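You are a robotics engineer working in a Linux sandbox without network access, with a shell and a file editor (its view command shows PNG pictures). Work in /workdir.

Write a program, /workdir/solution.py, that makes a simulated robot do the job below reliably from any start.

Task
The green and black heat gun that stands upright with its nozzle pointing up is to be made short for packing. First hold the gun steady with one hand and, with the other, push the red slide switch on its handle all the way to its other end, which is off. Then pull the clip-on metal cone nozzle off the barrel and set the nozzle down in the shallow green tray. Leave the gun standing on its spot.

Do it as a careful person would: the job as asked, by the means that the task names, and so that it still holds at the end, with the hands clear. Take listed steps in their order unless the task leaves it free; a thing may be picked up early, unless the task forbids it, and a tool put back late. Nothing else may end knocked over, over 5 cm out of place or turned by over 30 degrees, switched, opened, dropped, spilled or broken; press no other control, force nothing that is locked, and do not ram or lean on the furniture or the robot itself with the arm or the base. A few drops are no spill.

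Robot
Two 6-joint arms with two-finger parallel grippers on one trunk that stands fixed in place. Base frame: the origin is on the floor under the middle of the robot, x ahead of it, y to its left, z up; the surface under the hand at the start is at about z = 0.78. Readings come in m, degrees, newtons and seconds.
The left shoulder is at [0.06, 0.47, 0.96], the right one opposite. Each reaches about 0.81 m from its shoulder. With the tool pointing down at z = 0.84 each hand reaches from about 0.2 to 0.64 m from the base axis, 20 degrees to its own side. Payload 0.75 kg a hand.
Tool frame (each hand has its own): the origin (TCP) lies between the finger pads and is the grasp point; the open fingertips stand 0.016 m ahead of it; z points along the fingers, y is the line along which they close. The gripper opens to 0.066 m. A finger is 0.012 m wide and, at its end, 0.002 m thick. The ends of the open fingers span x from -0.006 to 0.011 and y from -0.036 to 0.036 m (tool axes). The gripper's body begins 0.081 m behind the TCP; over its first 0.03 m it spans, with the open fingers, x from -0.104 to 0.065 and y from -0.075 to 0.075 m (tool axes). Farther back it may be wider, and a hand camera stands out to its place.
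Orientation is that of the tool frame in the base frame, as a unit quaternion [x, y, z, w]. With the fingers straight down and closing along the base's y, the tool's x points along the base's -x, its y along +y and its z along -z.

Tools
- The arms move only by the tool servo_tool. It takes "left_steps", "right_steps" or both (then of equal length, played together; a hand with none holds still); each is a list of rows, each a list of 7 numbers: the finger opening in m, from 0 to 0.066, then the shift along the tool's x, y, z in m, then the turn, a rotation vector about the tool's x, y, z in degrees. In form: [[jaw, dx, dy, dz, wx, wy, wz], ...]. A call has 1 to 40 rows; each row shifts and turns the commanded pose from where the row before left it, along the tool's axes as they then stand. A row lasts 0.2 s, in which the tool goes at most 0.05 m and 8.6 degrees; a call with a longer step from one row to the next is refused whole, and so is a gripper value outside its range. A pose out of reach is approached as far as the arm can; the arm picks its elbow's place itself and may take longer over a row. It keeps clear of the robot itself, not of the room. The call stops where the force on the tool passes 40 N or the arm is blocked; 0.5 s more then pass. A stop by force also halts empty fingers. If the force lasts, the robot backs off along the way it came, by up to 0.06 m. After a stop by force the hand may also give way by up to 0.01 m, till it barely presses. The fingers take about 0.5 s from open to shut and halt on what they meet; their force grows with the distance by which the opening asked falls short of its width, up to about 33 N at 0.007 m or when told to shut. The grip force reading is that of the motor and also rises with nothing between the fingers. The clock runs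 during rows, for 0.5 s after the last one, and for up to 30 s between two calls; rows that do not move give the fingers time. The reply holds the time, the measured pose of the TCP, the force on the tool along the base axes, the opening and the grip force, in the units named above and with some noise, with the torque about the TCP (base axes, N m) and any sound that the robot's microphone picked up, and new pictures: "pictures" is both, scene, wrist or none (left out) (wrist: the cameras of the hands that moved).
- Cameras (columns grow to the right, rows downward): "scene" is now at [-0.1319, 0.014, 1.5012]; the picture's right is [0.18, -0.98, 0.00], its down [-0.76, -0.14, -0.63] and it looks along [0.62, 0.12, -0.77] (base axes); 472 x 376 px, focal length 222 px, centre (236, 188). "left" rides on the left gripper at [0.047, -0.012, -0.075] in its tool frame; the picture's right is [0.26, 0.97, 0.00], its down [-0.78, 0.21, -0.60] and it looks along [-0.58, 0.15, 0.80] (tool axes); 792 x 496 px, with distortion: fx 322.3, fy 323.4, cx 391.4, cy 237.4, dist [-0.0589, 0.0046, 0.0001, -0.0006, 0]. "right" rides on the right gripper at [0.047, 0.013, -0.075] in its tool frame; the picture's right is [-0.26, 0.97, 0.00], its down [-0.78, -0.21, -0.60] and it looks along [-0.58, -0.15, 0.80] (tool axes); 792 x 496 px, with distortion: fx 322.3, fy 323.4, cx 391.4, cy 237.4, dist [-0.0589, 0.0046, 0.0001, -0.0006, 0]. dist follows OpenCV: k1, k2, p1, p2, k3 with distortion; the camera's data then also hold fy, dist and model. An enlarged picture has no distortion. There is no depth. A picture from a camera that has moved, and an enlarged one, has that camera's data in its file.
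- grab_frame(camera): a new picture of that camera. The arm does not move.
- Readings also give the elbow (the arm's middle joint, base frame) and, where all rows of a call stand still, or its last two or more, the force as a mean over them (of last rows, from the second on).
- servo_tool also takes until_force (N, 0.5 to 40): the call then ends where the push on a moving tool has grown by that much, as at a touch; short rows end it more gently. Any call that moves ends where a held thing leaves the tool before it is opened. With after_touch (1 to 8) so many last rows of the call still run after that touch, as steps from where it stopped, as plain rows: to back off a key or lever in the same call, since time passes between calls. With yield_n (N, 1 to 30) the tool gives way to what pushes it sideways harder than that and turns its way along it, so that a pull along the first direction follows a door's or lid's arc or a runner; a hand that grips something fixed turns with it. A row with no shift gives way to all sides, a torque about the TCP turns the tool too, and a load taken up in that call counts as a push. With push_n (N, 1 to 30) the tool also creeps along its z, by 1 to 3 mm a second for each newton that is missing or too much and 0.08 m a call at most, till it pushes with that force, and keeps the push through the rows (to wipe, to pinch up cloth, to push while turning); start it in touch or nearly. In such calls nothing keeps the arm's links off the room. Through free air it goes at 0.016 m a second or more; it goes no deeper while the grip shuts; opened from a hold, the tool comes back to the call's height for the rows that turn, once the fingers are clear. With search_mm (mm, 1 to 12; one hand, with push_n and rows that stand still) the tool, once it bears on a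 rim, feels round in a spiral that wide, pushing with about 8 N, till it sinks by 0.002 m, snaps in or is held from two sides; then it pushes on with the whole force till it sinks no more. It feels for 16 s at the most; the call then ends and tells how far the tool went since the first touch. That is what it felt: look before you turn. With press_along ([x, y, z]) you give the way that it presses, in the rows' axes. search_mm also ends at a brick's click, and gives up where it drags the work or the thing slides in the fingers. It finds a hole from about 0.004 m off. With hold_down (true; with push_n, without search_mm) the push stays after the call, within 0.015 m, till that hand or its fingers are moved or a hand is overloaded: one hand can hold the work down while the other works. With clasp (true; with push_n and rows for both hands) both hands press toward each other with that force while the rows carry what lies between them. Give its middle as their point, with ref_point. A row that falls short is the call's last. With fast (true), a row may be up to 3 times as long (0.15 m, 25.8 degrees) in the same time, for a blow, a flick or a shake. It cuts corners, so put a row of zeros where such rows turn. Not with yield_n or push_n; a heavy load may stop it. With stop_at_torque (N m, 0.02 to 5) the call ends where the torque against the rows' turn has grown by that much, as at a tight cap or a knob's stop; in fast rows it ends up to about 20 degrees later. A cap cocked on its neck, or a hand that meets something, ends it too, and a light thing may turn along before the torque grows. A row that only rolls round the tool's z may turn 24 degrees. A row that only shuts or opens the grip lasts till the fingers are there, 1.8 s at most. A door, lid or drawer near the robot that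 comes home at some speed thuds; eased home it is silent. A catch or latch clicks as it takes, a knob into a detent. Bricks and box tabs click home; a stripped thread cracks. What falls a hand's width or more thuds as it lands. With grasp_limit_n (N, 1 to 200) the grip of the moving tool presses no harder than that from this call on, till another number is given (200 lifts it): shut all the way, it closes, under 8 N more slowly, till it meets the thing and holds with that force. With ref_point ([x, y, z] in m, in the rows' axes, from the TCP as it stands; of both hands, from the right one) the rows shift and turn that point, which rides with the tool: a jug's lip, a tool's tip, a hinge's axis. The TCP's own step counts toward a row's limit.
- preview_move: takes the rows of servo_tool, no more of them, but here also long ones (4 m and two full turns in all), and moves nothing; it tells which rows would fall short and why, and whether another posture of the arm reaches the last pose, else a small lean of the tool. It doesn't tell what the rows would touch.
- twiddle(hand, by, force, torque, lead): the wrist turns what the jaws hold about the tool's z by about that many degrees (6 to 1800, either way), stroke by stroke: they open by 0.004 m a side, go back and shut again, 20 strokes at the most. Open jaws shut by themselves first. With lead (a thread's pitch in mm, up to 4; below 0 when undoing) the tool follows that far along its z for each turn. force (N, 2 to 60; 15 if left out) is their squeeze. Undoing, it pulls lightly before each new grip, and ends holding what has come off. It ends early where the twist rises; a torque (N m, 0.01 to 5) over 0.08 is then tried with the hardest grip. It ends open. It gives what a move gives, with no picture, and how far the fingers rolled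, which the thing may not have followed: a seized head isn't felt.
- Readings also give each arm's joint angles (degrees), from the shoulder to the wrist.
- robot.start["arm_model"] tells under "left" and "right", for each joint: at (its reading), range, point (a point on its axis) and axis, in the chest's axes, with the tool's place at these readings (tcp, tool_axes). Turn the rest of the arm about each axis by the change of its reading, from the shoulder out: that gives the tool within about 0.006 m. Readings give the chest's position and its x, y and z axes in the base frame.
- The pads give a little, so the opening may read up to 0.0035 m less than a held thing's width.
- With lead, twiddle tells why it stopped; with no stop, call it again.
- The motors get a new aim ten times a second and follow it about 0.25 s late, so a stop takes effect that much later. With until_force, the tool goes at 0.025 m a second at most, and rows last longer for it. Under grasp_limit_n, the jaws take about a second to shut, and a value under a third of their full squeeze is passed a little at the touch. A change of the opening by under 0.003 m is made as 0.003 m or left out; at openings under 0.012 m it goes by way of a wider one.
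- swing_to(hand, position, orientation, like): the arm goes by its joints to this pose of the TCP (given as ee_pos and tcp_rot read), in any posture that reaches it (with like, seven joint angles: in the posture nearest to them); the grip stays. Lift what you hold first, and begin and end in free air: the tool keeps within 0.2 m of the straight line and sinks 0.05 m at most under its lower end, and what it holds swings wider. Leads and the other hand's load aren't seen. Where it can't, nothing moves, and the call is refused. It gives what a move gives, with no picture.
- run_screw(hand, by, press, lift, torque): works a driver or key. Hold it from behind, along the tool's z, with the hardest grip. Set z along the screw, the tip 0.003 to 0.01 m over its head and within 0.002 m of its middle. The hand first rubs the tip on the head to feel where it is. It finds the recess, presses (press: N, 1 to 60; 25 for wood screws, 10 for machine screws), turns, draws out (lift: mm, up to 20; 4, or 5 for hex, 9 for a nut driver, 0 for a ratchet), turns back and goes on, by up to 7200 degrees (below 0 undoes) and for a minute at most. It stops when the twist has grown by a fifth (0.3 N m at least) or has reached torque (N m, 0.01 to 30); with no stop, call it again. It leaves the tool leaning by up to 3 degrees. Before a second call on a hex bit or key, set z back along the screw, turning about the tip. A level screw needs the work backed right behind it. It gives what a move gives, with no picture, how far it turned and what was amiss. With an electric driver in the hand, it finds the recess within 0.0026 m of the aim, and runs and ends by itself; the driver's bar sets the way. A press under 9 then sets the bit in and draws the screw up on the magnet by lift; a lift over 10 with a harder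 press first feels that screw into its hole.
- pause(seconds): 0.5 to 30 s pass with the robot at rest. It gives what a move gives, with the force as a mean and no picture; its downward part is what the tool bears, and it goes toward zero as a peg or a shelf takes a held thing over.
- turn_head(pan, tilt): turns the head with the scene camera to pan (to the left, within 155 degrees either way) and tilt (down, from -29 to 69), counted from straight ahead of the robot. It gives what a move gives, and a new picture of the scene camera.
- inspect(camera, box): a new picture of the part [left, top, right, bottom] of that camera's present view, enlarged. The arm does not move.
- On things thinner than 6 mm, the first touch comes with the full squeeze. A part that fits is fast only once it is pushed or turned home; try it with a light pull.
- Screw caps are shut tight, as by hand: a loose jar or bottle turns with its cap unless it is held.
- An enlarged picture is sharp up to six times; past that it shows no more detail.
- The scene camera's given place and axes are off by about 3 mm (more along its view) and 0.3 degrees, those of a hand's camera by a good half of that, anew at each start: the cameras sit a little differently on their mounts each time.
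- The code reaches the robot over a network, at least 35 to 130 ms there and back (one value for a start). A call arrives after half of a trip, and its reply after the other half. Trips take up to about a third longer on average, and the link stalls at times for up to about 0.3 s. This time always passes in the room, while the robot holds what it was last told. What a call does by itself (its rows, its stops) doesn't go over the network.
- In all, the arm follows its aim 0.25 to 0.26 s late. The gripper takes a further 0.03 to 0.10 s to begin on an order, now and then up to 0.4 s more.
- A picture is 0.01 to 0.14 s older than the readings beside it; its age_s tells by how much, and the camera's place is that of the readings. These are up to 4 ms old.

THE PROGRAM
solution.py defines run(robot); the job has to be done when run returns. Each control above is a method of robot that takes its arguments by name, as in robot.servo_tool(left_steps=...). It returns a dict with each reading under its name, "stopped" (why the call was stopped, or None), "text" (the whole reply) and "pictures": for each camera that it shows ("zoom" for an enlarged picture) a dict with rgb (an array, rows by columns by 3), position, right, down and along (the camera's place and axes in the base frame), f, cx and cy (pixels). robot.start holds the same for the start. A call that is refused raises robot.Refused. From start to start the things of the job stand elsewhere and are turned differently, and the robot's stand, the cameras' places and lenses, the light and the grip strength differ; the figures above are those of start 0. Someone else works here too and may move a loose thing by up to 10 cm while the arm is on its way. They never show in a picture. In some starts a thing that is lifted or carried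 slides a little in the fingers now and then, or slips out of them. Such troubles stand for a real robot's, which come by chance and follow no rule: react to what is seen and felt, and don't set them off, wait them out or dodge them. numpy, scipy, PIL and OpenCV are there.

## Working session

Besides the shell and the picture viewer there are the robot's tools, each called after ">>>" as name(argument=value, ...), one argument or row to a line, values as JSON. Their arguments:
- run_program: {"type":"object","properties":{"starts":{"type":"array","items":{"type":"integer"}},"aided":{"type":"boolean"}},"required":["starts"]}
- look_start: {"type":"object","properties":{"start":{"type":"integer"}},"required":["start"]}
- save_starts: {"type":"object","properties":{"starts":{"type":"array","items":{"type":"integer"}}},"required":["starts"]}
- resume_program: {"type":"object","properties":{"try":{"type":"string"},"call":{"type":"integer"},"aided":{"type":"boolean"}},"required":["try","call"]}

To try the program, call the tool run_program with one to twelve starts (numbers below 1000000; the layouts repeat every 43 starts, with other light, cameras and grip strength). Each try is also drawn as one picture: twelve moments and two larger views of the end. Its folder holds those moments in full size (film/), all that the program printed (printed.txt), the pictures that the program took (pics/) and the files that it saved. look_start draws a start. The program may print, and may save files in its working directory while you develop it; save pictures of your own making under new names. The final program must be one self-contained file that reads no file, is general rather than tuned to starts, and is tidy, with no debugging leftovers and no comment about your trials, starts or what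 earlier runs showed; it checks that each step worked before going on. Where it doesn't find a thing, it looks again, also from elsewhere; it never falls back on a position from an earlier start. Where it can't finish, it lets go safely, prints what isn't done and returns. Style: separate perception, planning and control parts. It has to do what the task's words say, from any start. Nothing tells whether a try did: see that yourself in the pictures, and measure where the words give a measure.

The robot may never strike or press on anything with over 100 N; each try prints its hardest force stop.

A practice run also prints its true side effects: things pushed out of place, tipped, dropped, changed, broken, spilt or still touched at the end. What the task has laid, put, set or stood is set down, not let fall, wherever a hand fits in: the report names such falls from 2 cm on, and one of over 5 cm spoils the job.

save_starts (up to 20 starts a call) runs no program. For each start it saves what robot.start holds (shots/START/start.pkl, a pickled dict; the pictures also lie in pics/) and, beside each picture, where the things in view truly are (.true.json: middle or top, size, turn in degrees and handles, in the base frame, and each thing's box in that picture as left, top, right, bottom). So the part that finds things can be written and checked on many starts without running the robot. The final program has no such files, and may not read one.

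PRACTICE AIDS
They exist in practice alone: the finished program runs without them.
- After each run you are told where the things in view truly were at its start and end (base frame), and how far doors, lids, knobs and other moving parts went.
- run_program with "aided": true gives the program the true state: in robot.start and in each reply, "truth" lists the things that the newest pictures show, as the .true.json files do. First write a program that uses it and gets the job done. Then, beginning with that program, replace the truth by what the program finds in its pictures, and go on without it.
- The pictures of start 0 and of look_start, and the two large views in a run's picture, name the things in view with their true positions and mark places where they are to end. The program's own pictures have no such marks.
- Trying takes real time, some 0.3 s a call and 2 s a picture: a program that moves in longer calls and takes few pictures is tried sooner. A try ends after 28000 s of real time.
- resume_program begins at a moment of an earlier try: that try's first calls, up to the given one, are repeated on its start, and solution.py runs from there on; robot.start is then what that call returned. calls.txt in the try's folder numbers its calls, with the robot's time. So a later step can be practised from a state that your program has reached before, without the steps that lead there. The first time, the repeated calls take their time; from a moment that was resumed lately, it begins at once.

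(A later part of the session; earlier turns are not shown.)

```bash
cd /workdir && ls && wc -l parts/*.py && cat runs/016_start0/log.txt
```

```text
__pycache__
build.sh
dev.sh
exp
k0.py
lay.py
m1.png
mont.py
parts
pics
runs
shape.pkl
shots
solution.py
start0
   80 parts/00_head.py
   70 parts/10_kin.py
  221 parts/20_shapes.py
  193 parts/30_vision.py
  147 parts/35_scene.py
  313 parts/40_plan.py
  134 parts/50_arm.py
  397 parts/60_job.py
 1555 total
  0.0 clear_hands call None
  1.9   swing left [  0 -25  85   0 105   0] off [ 0.   1.  -0.8  0.2  0.4  0.1]
  3.9   swing right [  0 -25  85   0 105   0] off [ 0.3  0.9 -0.9 -0.1  0.5  0.2]
  3.9 survey call 2
  5.1   scene ov 1 0.68 165 [ 0.4878 -0.0127] yaw -73.7 g[0.431, -0.027, 0.906] y-74.0 t0 sw0.016 n[0.493, -0.009, 1.046] t0
  5.1 switch_off call 4
  5.1 clear_hands call 4
  5.1 approach right 0.2(az92 p12 r-0) q[ 32  42  76 -87 -58  64]
  5.1 TROUBLE there is no free way for the arm g[0.431, -0.027, 0.906] y-74.0 t0 sw0.016 n[0.493, -0.009, 1.046] t0
  5.1 clear_hands call 4
  5.1 survey call 4
 10.0   scene ov 2 0.63 152 [ 0.4879 -0.0126] yaw -73.6 g[0.431, -0.027, 0.906] y-74.0 t0 sw0.016 n[0.493, -0.009, 1.046] t0
 10.0 switch_off call 6
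 10.0 clear_hands call 6
 10.0 approach right 0.2(az92 p12 r-0) q[ 32  42  76 -87 -58  64]
 10.0 TROUBLE there is no free way for the arm g[0.431, -0.027, 0.906] y-74.0 t0 sw0.016 n[0.493, -0.009, 1.046] t0
 10.0 clear_hands call 6
 10.0 survey call 6
 14.4   scene ov 3 0.64 153 [ 0.4881 -0.0127] yaw -73.7 g[0.431, -0.027, 0.906] y-74.0 t0 sw0.016 n[0.493, -0.009, 1.046] t0
 14.4 switch_off call 8
 14.4 clear_hands call 8
 14.4 approach right 0.2(az92 p12 r-0) q[ 32  42  76 -87 -58  64]
 14.4 TROUBLE there is no free way for the arm g[0.431, -0.027, 0.906] y-74.0 t0 sw0.016 n[0.493, -0.009, 1.046] t0
 14.4 clear_hands call 8
 14.4 survey call 8
 18.9   scene ov 4 0.65 159 [ 0.4881 -0.0126] yaw -73.8 g[0.431, -0.027, 0.906] y-74.0 t0 sw0.016 n[0.493, -0.009, 1.046] t0
 18.9 switch_off call 10
 18.9 clear_hands call 10
 18.9 approach right 0.2(az92 p12 r-0) q[ 32  42  76 -87 -58  64]
 18.9 TROUBLE there is no free way for the arm g[0.431, -0.027, 0.906] y-74.0 t0 sw0.016 n[0.493, -0.009, 1.046] t0
 18.9 clear_hands call 10
 18.9 survey call 10
 23.4   scene ov 5 0.63 151 [ 0.488  -0.0127] yaw -73.7 g[0.431, -0.027, 0.906] y-74.0 t0 sw0.016 n[0.493, -0.009, 1.046] t0
 23.4 switch_off call 12
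 23.4 clear_hands call 12
 23.4 approach right 0.2(az92 p12 r-0) q[ 32  42  76 -87 -58  64]
 23.4 TROUBLE there is no free way for the arm g[0.431, -0.027, 0.906] y-74.0 t0 sw0.016 n[0.493, -0.009, 1.046] t0
 23.4 clear_hands call 12
 23.4 end cpu 17 g[0.431, -0.027, 0.906] y-74.0 t0 sw0.016 n[0.493, -0.009, 1.046] t0
```

```bash
cd /workdir && cat parts/00_head.py parts/10_kin.py parts/20_shapes.py
```

```text
import functools
import itertools

import cv2
import numpy as np
from scipy import ndimage
from scipy.spatial.distance import cdist
from scipy.spatial.transform import Rotation

UP = np.array([0.0, 0.0, 1.0])
BENCH = 0.78


def unit(v):
    v = np.asarray(v, float)
    return v / np.linalg.norm(v, axis=-1, keepdims=True)


def rot(vec):
    """Rotation matrix of a rotation vector in radians."""
    return Rotation.from_rotvec(vec).as_matrix()


def rotvec(matrix):
    return Rotation.from_matrix(matrix).as_rotvec()


def pose(position, matrix=None):
    T = np.eye(4)
    T[:3, 3] = position
    if matrix is not None:
        T[:3, :3] = matrix
    return T


def inv(T):
    return pose(-T[:3, :3].T @ T[:3, 3], T[:3, :3].T)


def apply(T, points):
    return np.asarray(points, float) @ T[:3, :3].T + T[:3, 3]


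def shifted(T, shift):
    """The pose T moved by a shift in base axes."""
    return pose(T[:3, 3] + shift, T[:3, :3])


def backed(T, distance):
    """The tool pose T drawn back along its fingers."""
    return shifted(T, -distance * T[:3, 2])


def standing(x, y, yaw):
    """The pose of something that stands on the bench."""
    return pose([x, y, BENCH], rot([0, 0, yaw]))


def heading(vector):
    return np.arctan2(vector[1], vector[0])


def tool_axes(azimuth, pitch, roll):
    """Fingers toward azimuth, pitched down; at roll 0 they close level with the camera below (radians)."""
    z = np.array([np.cos(pitch) * np.cos(azimuth), np.cos(pitch) * np.sin(azimuth), -np.sin(pitch)])
    y = np.array([-np.sin(azimuth), np.cos(azimuth), 0.0])
    x = np.cross(y, z)
    c, s = np.cos(roll), np.sin(roll)
    return np.column_stack([c * x + s * y, c * y - s * x, z])


def line(start, end, step, degrees):
    """Poses from just after start up to end, at most step metres and so many degrees apart."""
    shift, turn = end[:3, 3] - start[:3, 3], rotvec(start[:3, :3].T @ end[:3, :3])
    count = int(max(1, np.ceil(np.linalg.norm(shift) / step), np.ceil(np.degrees(np.linalg.norm(turn)) / degrees)))
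    return [pose(start[:3, 3] + shift * t, start[:3, :3] @ rot(turn * t)) for t in np.arange(1, count + 1) / count]


class Trouble(Exception):
    """A step could not be done."""


class Kinematics:
    """One arm: waist, shoulder, elbow and a spherical wrist. Angles are in radians."""
    UPPER, FORE, HAND = np.array([0.0596, 0.3]), 0.3, 0.1997

    def __init__(self, model, chest):
        used = [j for j, (lo, hi) in enumerate(model['range']) if hi > lo]
        self.used = used
        self.limits = np.radians(np.array(model['range'])[used])
        self.shoulder = np.array(model['point'][1]) + chest
        self.sign = float(np.sign(model['axis'][0][2]))

    def from_reading(self, degrees):
        return np.radians(np.array(degrees)[self.used])

    def to_reading(self, q):
        out = np.zeros(7)
        out[self.used] = np.degrees(q)
        return out.tolist()

    @staticmethod
    def _rz(a):
        c, s = np.cos(a), np.sin(a)
        return np.array([[c, -s, 0], [s, c, 0], [0, 0, 1.0]])

    @staticmethod
    def _ry(a):
        c, s = np.cos(a), np.sin(a)
        return np.array([[c, 0, s], [0, 1.0, 0], [-s, 0, c]])

    def forward(self, q):
        """Tool pose, elbow and wrist."""
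        upper = self._rz(self.sign * q[0]) @ self._ry(q[1])
        elbow = self.shoulder + upper @ [self.UPPER[0], 0, self.UPPER[1]]
        fore = upper @ self._ry(q[2])
        wrist = elbow + self.FORE * fore[:, 2]
        R = fore @ self._rz(self.sign * q[3]) @ self._ry(q[4]) @ self._rz(self.sign * q[5])
        return pose(wrist + self.HAND * R[:, 2], R), elbow, wrist

    def solutions(self, T, margin=0.0):
        """Elbow-up postures that reach the tool pose T with this margin to the joints' ends."""
        d = T[:3, 3] - self.HAND * T[:3, 2] - self.shoulder
        upper, lean = np.hypot(*self.UPPER), np.arctan2(*self.UPPER)
        span = np.linalg.norm(d)
        cos_bend = (span ** 2 - upper ** 2 - self.FORE ** 2) / (2 * upper * self.FORE)
        if abs(cos_bend) > 1:
            return []
        bend, waist = np.arccos(cos_bend), np.arctan2(d[1], d[0])
        lift = np.arctan2(np.hypot(d[0], d[1]), d[2]) - lean - np.arctan2(
            self.FORE * np.sin(bend), upper + self.FORE * cos_bend)
        W = (self._rz(waist) @ self._ry(lift + bend + lean)).T @ T[:3, :3]
        found = []
        for s in (1, -1):
            q = np.array([self.sign * waist, lift, bend + lean,
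                          self.sign * np.arctan2(s * W[1, 2], s * W[0, 2]),
                          s * np.arccos(np.clip(W[2, 2], -1, 1)),
                          self.sign * np.arctan2(s * W[2, 1], -s * W[2, 0])])
            if np.all(q > self.limits[:, 0] + margin) and np.all(q < self.limits[:, 1] - margin):
                found.append(q)
        return found

    def nearest(self, T, like, margin=0.0):
        found = self.solutions(T, margin)
        return min(found, key=lambda q: np.abs(q - like).sum()) if found else None

    def jacobian(self, q):
        """Shift of the TCP for each joint's turn."""
        here = self.forward(q)[0][:3, 3]
        return np.column_stack([(self.forward(q + 1e-6 * step)[0][:3, 3] - here) / 1e-6 for step in np.eye(6)])


# ----------------------------------------------------------------------------------------------
# Shapes. The gun's frame stands on the bench under the barrel, with x along the handle.
# ----------------------------------------------------------------------------------------------

BACKGROUND, BLACK, GREEN, RED, BLUE, METAL, CAGE = range(7)

SLOPE = 0.411
SLIDE = np.array([-np.cos(SLOPE), 0.0, np.sin(SLOPE)])
SLIDE_NORMAL = np.array([np.sin(SLOPE), 0.0, np.cos(SLOPE)])
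SWITCH_ON = np.array([0.0761, 0.0, 0.0886])
SWITCH_HALF = np.array([0.006, 0.0081, 0.0072])
SWITCH_TRAVEL = 0.016
HANDLE = pose([0, 0, 0.0883], rot([0, np.pi / 2 + 0.397, 0]))
BARREL_WIDTH = 0.056
COLLAR_WIDTH = 0.039
NOZZLE_FOOT = 0.236
NOZZLE_PROFILE = [(0.0, 0.0194), (0.0023, 0.0194), (0.009, 0.0194), (0.0158, 0.0194),
                  (0.0432, 0.0063), (0.06, 0.0048)]
TRAY_HALF = np.array([0.12, 0.085])
TRAY_HEIGHT, TRAY_FLOOR = 0.03, 0.004


def oval(a, b=None, power=2.0):
    t = np.arange(24) * np.pi / 12
    c, s = np.cos(t), np.sin(t)
    r = (np.abs(c) ** power + np.abs(s) ** power) ** (-1 / power)
    return np.column_stack([a * r * c, (b or a) * r * s])


def octagon(a, b, cut):
    half = np.array([[a, b - cut], [a - cut, b], [cut - a, b], [-a, b - cut]])
    return np.vstack([half, -half])


def loft(sections, colours, place=np.eye(4)):
    """Closed mesh through (height, outline) sections: corners, triangles and their colours."""
    k, n = len(sections[0][1]), len(sections)
    corners = np.vstack([np.c_[xy, np.full(k, z)] for z, xy in sections]
                        + [[0, 0, sections[0][0]], [0, 0, sections[-1][0]]])
    faces, paint = [], []
    for j in range(k):
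        after = (j + 1) % k
        for i in range(n - 1):
            a, b = i * k + j, i * k + after
            faces += [(a, b, b + k), (a, b + k, a + k)]
            paint += [colours[i]] * 2
        faces += [(n * k, after, j), (n * k + 1, (n - 1) * k + j, (n - 1) * k + after)]
        paint += [colours[0], colours[-1]]
    return apply(place, corners), np.array(faces), np.array(paint)


def block(half, cut, colour, place):
    a, b, h = half
    end, side = octagon(a - cut, b - cut, 1e-5), octagon(a, b, cut)
    return loft([(-h, end), (cut - h, side), (h - cut, side), (h, end)], [colour] * 3, place)


def nozzle_part(place=np.eye(4)):
    return loft([(z, oval(r)) for z, r in NOZZLE_PROFILE], [METAL, BLUE, METAL, METAL, METAL], place)


def switch_part(slid):
    return block(SWITCH_HALF, 0.0022, RED, pose(SWITCH_ON + slid * SLIDE, rot([0, SLOPE, 0])))


@functools.lru_cache(maxsize=8)
def gun_shape(slid=0.0, nozzle=True):
    """The gun with its switch slid so far toward off (None leaves the switch out)."""
    parts = [
        loft([(0, oval(0.0305, 0.0315, 3.2)), (0.0146, oval(0.0362, power=3.2)), (0.0939, oval(0.036, power=3.2)),
              (0.123, oval(0.0364, 0.039, 2.3)), (0.1547, oval(0.0291)), (0.195, oval(0.0279)),
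              (0.2285, oval(0.027))], [BLACK, GREEN, BLACK, BLACK, BLACK, CAGE]),
        loft([(0.02, oval(0.0238, 0.0197, 2.6)), (0.0541, oval(0.0238, 0.0197, 2.6)),
              (0.11, oval(0.0243, 0.0207, 2.6)), (0.1513, oval(0.0225, 0.0194, 2.6))], [GREEN, BLACK, BLACK], HANDLE),
        block([0.0109, 0.0355, 0.025], 0.0065, BLACK, pose([0.1548, 0, 0.025])),
        loft([(0.2285, oval(0.017)), (NOZZLE_FOOT if nozzle else 0.252, oval(0.017))], [METAL])]
    if slid is not None:
        parts.append(switch_part(slid))
    if nozzle:
        parts.append(nozzle_part(NOZZLE_SEAT))
    return Shape(parts)


class Shape:
    """A coloured triangle mesh that tells which of its edges a camera sees."""

    def __init__(self, parts):
        first = np.cumsum([0] + [len(corners) for corners, _, _ in parts])
        self.corners = np.vstack([p[0] for p in parts])
        self.faces = np.vstack([p[1] + n for p, n in zip(parts, first)])
        self.paint = np.concatenate([p[2] for p in parts])
        sides = np.sort(self.faces[:, [0, 1, 1, 2, 2, 0]].reshape(-1, 2), axis=1)
        order = np.lexsort(sides.T)
        self.edges, self.edge_faces = sides[order[::2]], (order // 3).reshape(-1, 2)

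    def outline(self, view, place, spacing=5):
        """Points on the visible silhouette and colour borders, their outward directions in the
        picture, and the colours inside and outside of them."""
        Q = apply(inv(view.T) @ place, self.corners)
        a, b, c = (Q[self.faces[:, i]] for i in range(3))
        normal = np.cross(b - a, c - a)
        offset = np.sum(normal * a, axis=1)
        front = offset < 0
        one, two = self.edge_faces.T
        border = front[one] & front[two] & (self.paint[one] != self.paint[two])
        drawn = np.flatnonzero(((front[one] != front[two]) | border) & (Q[self.edges, 2].min(axis=1) > 0.02))
        uv = view.project(Q)
        run = uv[self.edges[:, 1]] - uv[self.edges[:, 0]]
        length = np.minimum(np.linalg.norm(run[drawn], axis=1), 40 * spacing)
        ends = np.cumsum(length)
        marks = np.arange(spacing / 2, length.sum(), spacing)
        index = np.searchsorted(ends, marks)
        edge, t = drawn[index], ((ends[index] - marks) / length[index])[:, None]
        start, end = self.edges[edge].T
        X = Q[start] * (1 - t) + Q[end] * t
        a, b, c = a[front], b[front], c[front]
        through = (X @ np.cross(a, b).T <= 0) & (X @ np.cross(b, c).T <= 0) & (X @ np.cross(c, a).T <= 0)
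        depth = offset[front] / (X @ normal[front].T - 1e-18)
        covered = (through & (depth > 0) & (depth < 1 - 0.002 / np.linalg.norm(X, axis=1)[:, None])).any(axis=1)
        keep = ~covered & view.contains(view.project(X), 4)
        edge, t, start, end = edge[keep], t[keep], start[keep], end[keep]
        inner = np.where(front[one[edge]], one[edge], two[edge])
        outer = one[edge] + two[edge] - inner
        outward = unit(run[edge][:, ::-1] * [1, -1] + 1e-9)
        outward *= -np.sign(np.sum(outward * (uv[self.faces[inner]].mean(axis=1) - uv[start]), axis=1))[:, None]
        points = self.corners[start] * (1 - t) + self.corners[end] * t
        return points, outward, self.paint[inner], np.where(front[outer], self.paint[outer], BACKGROUND)


NOZZLE = Shape([nozzle_part()])
NOZZLE_SEAT = pose([0, 0, NOZZLE_FOOT])


class Solid:
    """A union of boxes with rounded edges, each given as (pose of its middle, half sizes, radius)."""

    def __init__(self, boxes):
        self.boxes = list(boxes)
        self.frames = np.array([inv(T) for T, _, _ in self.boxes])
        self.radius = np.array([[radius] for _, _, radius in self.boxes])
        self.core = np.array([[half] for _, half, _ in self.boxes]) - self.radius[..., None]

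    def gap(self, balls):
        """The least distance from these balls (x, y, z, radius)."""
        local = balls[:, :3] @ self.frames[:, :3, :3].transpose(0, 2, 1) + self.frames[:, None, :3, 3]
        over = np.abs(local) - self.core
        distance = np.linalg.norm(np.maximum(over, 0), axis=2) + np.minimum(over.max(axis=2), 0)
        return np.min(distance - self.radius - balls[:, 3])

    def corners(self, pad=0.0):
        signs = np.array(list(itertools.product((-1, 1), repeat=3)))
        return [apply(T, signs * (np.array(half) + pad)) for T, half, _ in self.boxes]


def upright_box(low, high, radius=0.0):
    return pose(np.add(low, high) / 2), np.subtract(high, low) / 2, radius


def gun_solid(place):
    boxes = [upright_box([-0.037, -0.038, 0], [0.037, 0.038, 0.145], 0.02),
             upright_box([-0.028, -0.028, 0.1], [0.028, 0.028, 0.24], 0.028),
             upright_box([-0.019, -0.019, 0.2], [0.019, 0.019, 0.276], 0.019),
             upright_box([-0.007, -0.007, 0.25], [0.007, 0.007, 0.298], 0.007),
             (HANDLE @ pose([0, 0, 0.08]), [0.024, 0.021, 0.08], 0.014),
             upright_box([0.143, -0.036, 0], [0.166, 0.036, 0.051], 0.004),
             (pose(SWITCH_ON, rot([0, SLOPE, 0])), SWITCH_HALF, 0.002)]
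    return Solid((place @ T, half, radius) for T, half, radius in boxes)


def tray_walls(place):
    (a, b), h, wall = TRAY_HALF, TRAY_HEIGHT, 0.008
    boxes = [upright_box([-a, -b, 0], [wall - a, b, h]), upright_box([a - wall, -b, 0], [a, b, h]),
             upright_box([-a, -b, 0], [a, wall - b, h]), upright_box([-a, b - wall, 0], [a, b, h])]
    return [(place @ T, half, radius) for T, half, radius in boxes]


# The robot is modelled as balls (x, y, z, radius). A finger's cross-sections in the tool
# frame are z, lowest x, highest x and thickness.
FINGER = np.array([(0.016, -0.002, 0.010, 0.003), (-0.04, -0.015, 0.024, 0.02),
                   (-0.05, -0.018, 0.033, 0.023), (-0.07, -0.02, 0.033, 0.023)])
FINGER_TIP = np.array([0.004, 0.0, 0.016])
HAND_BALLS = np.array([(x, y, -0.088, 0.017) for x in (-0.02, 0, 0.02) for y in np.linspace(-0.062, 0.062, 7)]
                      + [(0.054, y, -0.083, 0.014) for y in (-0.012, 0.012)]
                      + [(-0.085, y, -0.103, 0.024) for y in (-0.01, 0.01)] + [(-0.05, 0, -0.117, 0.022)]
                      + [(0, 0, z, 0.036) for z in (-0.125, -0.15, -0.175, -0.2)])


@functools.lru_cache(maxsize=64)
def finger_balls(opening):
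    balls = []
    for z in (0.0145, 0.01, 0.004, -0.004, -0.014, -0.026, -0.04, -0.055):
        low, high, thick = (np.interp(-z, -FINGER[:, 0], FINGER[:, k]) for k in (1, 2, 3))
        balls += [(x, side * (opening + thick) / 2, z, thick / 2)
                  for side in (1, -1) for x in np.linspace(low + thick / 2, high - thick / 2, 3)]
    return np.array(balls)


def finger_pieces(opening, pad=0.0):
    """Convex pieces of both fingers, as corner points in the tool frame."""
    return [np.array([[x, side * (opening / 2 + y), z + pad]
                      for z, low, high, thick in pair
                      for x in np.linspace(low - pad, high + pad, 3) for y in (-pad, thick + pad)])
            for side in (1, -1) for pair in zip(FINGER, FINGER[1:])]


def placed(T, balls):
    return np.column_stack([apply(T, balls[:, :3]), balls[:, 3]])


def arm_balls(kin, q, opening):
    """The balls of an arm's fingers and those of the rest of it, in the base frame."""
    T, elbow, wrist = kin.forward(q)
    links = np.vstack([np.linspace([*wrist, 0.04], [*elbow, 0.045], 8)[1:],
                       np.linspace([*elbow, 0.05], [*kin.shoulder, 0.05], 5)[1:]])
    return placed(T, finger_balls(round(opening, 3))), np.vstack([placed(T, HAND_BALLS), links])


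def ball_gap(one, other):
    return np.min(cdist(one[:, :3], other[:, :3]) - one[:, 3:] - other[:, 3])
```

```bash
cd /workdir && cat parts/40_plan.py
```

```text
# ----------------------------------------------------------------------------------------------
# Planning. Every option has a cost: about 1 for each thing that is tight, infinite if unsafe.
# ----------------------------------------------------------------------------------------------

OPEN = 0.066
STANDOFF = 0.1
PULL_LIFT = 0.05
HOVER = 0.07
PARK = np.radians([0, -25, 85, 0, 105, 0])
OTHER = {'left': 'right', 'right': 'left'}


class World:
    """What was last seen on the bench."""

    def __init__(self, bench, gun, tray, clutter):
        self.bench, self.gun, self.tray, self.clutter = bench, gun, tray, clutter

    def things(self):
        return self.clutter + tray_walls(self.tray)

    def room(self):
        shelf = upright_box([self.bench.far - 0.02, -2, BENCH + 0.47], [2, 2, 2])
        return Solid([upright_box([-1, -2, 0], [2, 2, BENCH]), shelf] + self.things())

    def with_gun_at(self, gun):
        return World(self.bench, gun, self.tray, self.clutter)


def tightness(value, least, ample):
    return np.inf if value < least else 2 * (max(ample - value, 0) / (ample - least)) ** 2


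def postures_through(kin, poses):
    """The best unbroken series of postures through the poses, and its cost."""
    margin, best = np.radians(10), (np.inf, None)
    for first in kin.solutions(poses[0], margin):
        series = [first]
        for T in poses[1:]:
            q = kin.nearest(T, series[-1], margin)
            if q is None or np.abs(q - series[-1]).max() > np.radians(45):
                break
            series.append(q)
        else:
            angles = np.degrees(series)
            cost = (tightness(np.abs(angles[:, 4]).min(), 17, 32) + 1.5 * tightness(angles[:, 2].min(), 47, 80)
                    + tightness(np.min(175 - np.abs(angles[:, [3, 5]])), 10, 30) + 0.3 * (angles[0, 3] / 120) ** 2)
            best = min(best, (cost, series), key=lambda option: option[0])
    return best


class Stance:
    """A way for one arm to work on a thing. The grip is the tool's pose in the thing's frame;
    the postures lead from there back to where the approach begins."""

    def __init__(self, kin, grip, poses, opening, cost):
        self.kin, self.grip, self.opening = kin, grip, opening
        strain, self.postures = postures_through(kin, poses)
        self.cost = cost + strain

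    def balls(self):
        return [arm_balls(self.kin, q, self.opening) for q in self.postures]

    def sweep(self):
        return np.vstack([part for parts in self.balls for part in parts])

    def add_clearance(self, room, gun, low=False):
        """Adds the cost of what is near. Low work brings the fingers down to the bench."""
        fingers, body = (np.vstack(part) for part in zip(*self.balls))
        self.cost += tightness(gun.gap(body), 0.012, 0.03)
        if low:
            self.cost += (tightness(room.gap(body), 0.008, 0.025) + tightness(gun.gap(fingers), 0.004, 0.03)
                          + tightness(Solid(room.boxes[1:]).gap(fingers), 0.001, 0.02))
        else:
            self.cost += tightness(room.gap(self.sweep()), 0.018, 0.04)


def cheapest(stances, count):
    return sorted((s for s in stances if s.cost < np.inf), key=lambda s: s.cost)[:count]


def clear_ones(stances, world, count, low=False):
    room, gun, stances = world.room(), gun_solid(world.gun), cheapest(stances, 5 * count)
    for stance in stances:
        stance.add_clearance(room, gun, low)
    return cheapest(stances, count)


def approach_poses(T):
    return [backed(T, distance) for distance in np.linspace(0, STANDOFF, 4)]


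def headings_from(kin, point, widest):
    return heading(point - kin.shoulder) + np.radians(np.arange(-widest, widest + 1, 15))


def barrel_holds(kin, world, also_at=()):
    """Ways to hold the gun round its barrel, where it stands and at these further places."""
    stances = []
    for azimuth, pitch, roll in itertools.product(headings_from(kin, world.gun[:3, 3], 60), (-10, 0, 12, 24), (0, np.pi)):
        R = tool_axes(azimuth, np.radians(pitch), roll)
        grip = inv(world.gun) @ pose(world.gun[:3, 3] + 0.175 * UP - R @ [FINGER_TIP[0], 0, -0.004], R)
        cost = 0.3 * ((pitch - 6) / 18) ** 2
        for place in also_at:
            cost += sum(s.cost for s in clear_ones([Stance(kin, grip, approach_poses(place @ grip), OPEN, 0)],
                                                   world.with_gun_at(place), 1)) or np.inf
        stances.append(Stance(kin, grip, approach_poses(world.gun @ grip), OPEN, cost))
    return clear_ones(stances, world, 24)


@functools.lru_cache(maxsize=1)
def push_grips():
    """Poses in the gun's frame at which the shut fingertips just touch the back of the switch,
    with a cost that grows as the touch gets glancing or the hand comes near the gun."""
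    switch = pose(SWITCH_ON, np.column_stack([SLIDE, np.cross(SLIDE_NORMAL, SLIDE), SLIDE_NORMAL]))
    normals = unit([(1, a, b) for a in np.linspace(-2, 2, 33) for b in np.linspace(-2, 2, 33)])
    tip = np.vstack(finger_pieces(0.0)[::3]) - FINGER_TIP
    gun = gun_solid(np.eye(4))
    gun, fingers, grips = Solid(gun.boxes[:-1]), finger_balls(0.0), []
    for angles in itertools.product(range(0, 360, 15), range(15, 80, 10), range(0, 360, 20)):
        R = tool_axes(*np.radians(angles))
        corners = tip @ R.T @ switch[:3, :3]
        rise = -0.0022 - corners[:, 2].min()
        if rise > 0.005:
            continue
        touches = []
        for slip in (0, 0.002):
            free = -(np.abs(normals) @ SWITCH_HALF + ((corners + [0, 0, rise + slip]) @ normals.T).max(axis=0))
            touches.append((np.max(free / normals[:, 0]), normals[np.argmax(free / normals[:, 0]), 0]))
        grip = pose(apply(switch, [touches[0][0], 0, rise]) - R @ FINGER_TIP, R)
        end = shifted(grip, SWITCH_TRAVEL * SLIDE)
        cost = (tightness(min(square for _, square in touches), 0.75, 1.0)
                + tightness(gun.gap(placed(end, HAND_BALLS)), 0.014, 0.035)
                + tightness(gun.gap(placed(end, fingers[fingers[:, 2] < -0.01])), 0.004, 0.012))
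        if cost < np.inf:
            grips.append((grip, cost))
    return grips


def switch_pushes(kin, world):
    stances = []
    for grip, cost in push_grips():
        T = world.gun @ grip
        poses = [world.gun @ shifted(grip, SWITCH_TRAVEL * SLIDE)] + approach_poses(T)[1:]
        stances.append(Stance(kin, grip, poses, 0.0, cost))
    return clear_ones(stances, world, 50)


def nozzle_pulls(kin, world):
    """Ways to pull the nozzle by its collar. A steep hand can later set it down more upright."""
    stances = []
    for azimuth, pitch in itertools.product(headings_from(kin, world.gun[:3, 3], 60), range(0, 41, 8)):
        R = tool_axes(azimuth, np.radians(pitch), 0)
        T = pose(world.gun[:3, 3] + 0.2455 * UP - R @ [FINGER_TIP[0], 0, 0.001 - 0.005 * R[2, 2]], R)
        poses = [shifted(T, PULL_LIFT * UP)] + approach_poses(T)
        stances.append(Stance(kin, inv(world.gun) @ T, poses, OPEN, 0.6 * ((40 - pitch) / 30) ** 2))
    return clear_ones(stances, world, 24)


def nozzle_picks(kin, world, nozzle):
    """Ways to take a loose nozzle by its collar with the fingertips just clear of what it rests on."""
    floor, collar = nozzle_part(nozzle)[0][:, 2].min(), apply(nozzle, [0, 0, 0.009])
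    tips, stances = np.vstack(finger_pieces(OPEN)[::3]), []
    for spin, swing in itertools.product(np.radians(np.arange(0, 360, 15)), repeat=2):
        R = nozzle[:3, :3] @ rot([0, 0, spin]) @ rot([0, swing, 0])
        if R[2, 2] > -0.7 or abs(R[2, 1]) > 0.3:
            continue
        T = pose(collar - FINGER_TIP[0] * R[:, 0], R)
        back = max(0, (floor + 0.002 - apply(T, tips)[:, 2].min()) / -R[2, 2])
        T = backed(T, back)
        stances.append(Stance(kin, inv(nozzle) @ T, approach_poses(T), OPEN, tightness(-back, -0.013, -0.004)))
    return clear_ones(stances, world, 30, low=True)


def nozzle_layings(kin, world, nozzle):
    """Ways to set the nozzle, held at this pose in the tool's frame, on the tray's floor,
    either near upright or flat on its side."""
    points = np.vstack([nozzle_part(nozzle)[0]] + finger_pieces(COLLAR_WIDTH)[::3])
    middle, stances = apply(nozzle, [0, 0, 0.02]), []
    for azimuth, pitch, roll in itertools.product(headings_from(kin, world.tray[:3, 3], 75), range(40, 91, 5), (0, np.pi)):
        R = tool_axes(azimuth, np.radians(pitch), roll)
        tilt = np.degrees(np.arccos(np.clip(R[2] @ nozzle[:3, 2], -1, 1)))
        topple = min((tilt / 25) ** 2, 2 + ((tilt - 100) / 25) ** 2)
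        for offset in ((0, 0), (0.04, 0), (-0.04, 0), (0, 0.025), (0, -0.025)):
            position = apply(world.tray, [*offset, 0]) - R @ middle
            position[2] = BENCH + TRAY_FLOOR - (points @ R[2]).min()
            T = pose(position, R)
            stances.append(Stance(kin, inv(world.tray) @ T, [shifted(T, up * UP) for up in (0, HOVER / 2, HOVER)],
                                  COLLAR_WIDTH, topple + 0.3 * any(offset)))
    return clear_ones(stances, world, 100, low=True)


def best_beside(stances, balls):
    """The cost and the best of the stances while the other arm stands at these balls."""
    best = (np.inf, None)
    for stance in stances:
        if stance.cost < best[0]:
            cost = stance.cost + tightness(ball_gap(stance.sweep(), balls), 0.022, 0.05)
            best = min(best, (cost, stance), key=lambda option: option[0])
    return best


def plan_hold(kins, world, tasks):
    """The cost, the arm and the hold that best let the other arm do the first task. The later tasks
    count too, but can have another hold."""
    regrip, options = 1.5, []
    for name, kin in kins.items():
        ways = [task(kins[OTHER[name]], world) for task in tasks]
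        for hold in barrel_holds(kin, world):
            costs = [best_beside(stances, np.vstack(hold.balls[0]))[0] + (carry_cost(kins[OTHER[name]], world)
                     if task is nozzle_pulls else 0) for task, stances in zip(tasks, ways)]
            options.append((name, hold, np.array(costs)))
    if not options:
        return np.inf, None, None
    anew = regrip + np.min([hold.cost + costs for _, hold, costs in options], axis=0)
    return min(((hold.cost + costs[0] + np.minimum(costs, anew)[1:].sum(), name, hold) for name, hold, costs in options),
               key=lambda option: option[0])


def carry_cost(kin, world):
    return tightness(-np.linalg.norm(world.tray[:2, 3] - kin.shoulder[:2]), -0.7, -0.55)


def nearer_places(kins, world):
    """Free places near the gun's own at which both arms reach it better, the best first."""
    x, y, yaw = *world.gun[:2, 3], heading(world.gun[:, 0])
    outline = np.array([(0, 0, 0.02, 0.043), (0.06, 0, 0.03, 0.025), (0.11, 0, 0.02, 0.025),
                        (0.155, -0.024, 0.02, 0.016), (0.155, 0.024, 0.02, 0.016)])
    things, options = Solid(world.things()), []
    nearest = min(things.gap(placed(world.gun, outline)), 0.015)
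    for dx, dy, turn in itertools.product(np.arange(-3, 4) * 0.025, np.arange(-9, 10) * 0.02, np.radians([-25, 0, 25])):
        place = standing(x + dx, y + dy, yaw + turn)
        feet = placed(place, outline)
        reach = max(np.linalg.norm(place[:2, 3] - kin.shoulder[:2]) for kin in kins.values())
        if (np.hypot(dx, dy) > 0.02 and np.min(feet[:, 0] - feet[:, 3]) > world.bench.near + 0.005
                and np.max(feet[:, 0] + feet[:, 3]) < world.bench.far - 0.005 and things.gap(feet) > 0.015
                and min(things.gap(placed(T, outline)) for T in line(world.gun, place, 0.02, 8)) >= nearest):
            options.append((np.hypot(dx, dy) + 0.05 * abs(turn) + 4 * max(reach - 0.72, 0), place))
    return [place for _, place in sorted(options, key=lambda option: option[0])]


def plan_shift(kins, world, place):
    """The cost, the arm and the hold with which to move the gun to a place."""
    return min(((hold.cost, name, hold) for name, kin in kins.items() for hold in barrel_holds(kin, world, [place])),
               key=lambda option: option[0], default=(np.inf, None, None))


def plan_nearer(kins, world, tasks):
    """The cost of the tasks after a move of the gun, and the place to move it to."""
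    best, tried = (np.inf, None), []
    for place in nearer_places(kins, world):
        if all(np.abs(place - other).max() > 0.035 for other in tried):
            tried.append(place)
            cost = plan_hold(kins, world.with_gun_at(place), tasks)[0] + 0.5 * plan_shift(kins, world, place)[0]
            best = min(best, (cost, place), key=lambda option: option[0])
            if best[0] < 3.5 + 0.5 * len(tried) or len(tried) == 15:
                break
    return best


def plan_route(kin, start, goal, opening, world, other):
    """Postures that lead from start to goal by straight joint moves, clear of the room, the gun
    and the other arm's balls."""
    room, gun = world.room(), gun_solid(world.gun)

    def gaps(q):
        balls = np.vstack(arm_balls(kin, q, opening))
        return np.array([room.gap(balls), gun.gap(balls), ball_gap(balls, other)])

    wanted = np.minimum([0.045, 0.04, 0.05], np.minimum(gaps(start), gaps(goal)) - 0.004)

    def clear(a, b):
        count = 2 + int(np.abs((b - a) * [1, 1, 1, 0.4, 0.4, 0.2]).max() / np.radians(2))
        return all(np.all(gaps(q) > wanted) for q in np.linspace(a, b, count))

    def detours(q):
        T = kin.forward(q)[0]
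        found = (kin.nearest(shifted(backed(T, back), up * UP), q, np.radians(5))
                 for back, up in ((0.06, 0.02), (0, 0.08), (0.06, 0.1), (0.12, 0.06), (0.04, 0.2), (0.12, 0.2)))
        return [via for via in found if via is not None]

    def length(vias):
        return np.abs(np.diff([start, *vias, goal], axis=0)).max(axis=1).sum() + 0.5 * len(vias)

    outs, ins = detours(start), detours(goal)
    highs = [np.r_[waist, PARK[1:3], wrist[3:]] for waist in (PARK[0], start[0], goal[0]) for wrist in (PARK, start, goal)]
    routes = sorted(([via for via in vias if via is not None]
                     for vias in itertools.product([None] + outs, [None] + highs, [None] + ins)), key=length)
    known = {}
    for vias in routes:
        legs = list(zip([start] + vias, vias + [goal]))
        for a, b in legs:
            key = id(a), id(b)
            if key not in known:
                known[key] = clear(a, b)
            if not known[key]:
                break
        else:
            return [q for a, b in legs for q in short_swings(kin, a, b)]
    raise Trouble('there is no free way for the arm')


def short_swings(kin, a, b):
    """Splits a joint move until the tool stays near a straight line in each piece."""
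    postures = np.linspace(a, b, 9)
    path = np.array([kin.forward(q)[0][:3, 3] for q in postures])
    if np.abs(path - np.linspace(path[0], path[-1], 9)).max() < 0.09 and path[:, 2].min() > path[[0, -1], 2].min() - 0.025:
        return [b]
    middle = max(postures[3:6], key=lambda q: abs(q[4]))
    return short_swings(kin, a, middle) + short_swings(kin, middle, b)
```

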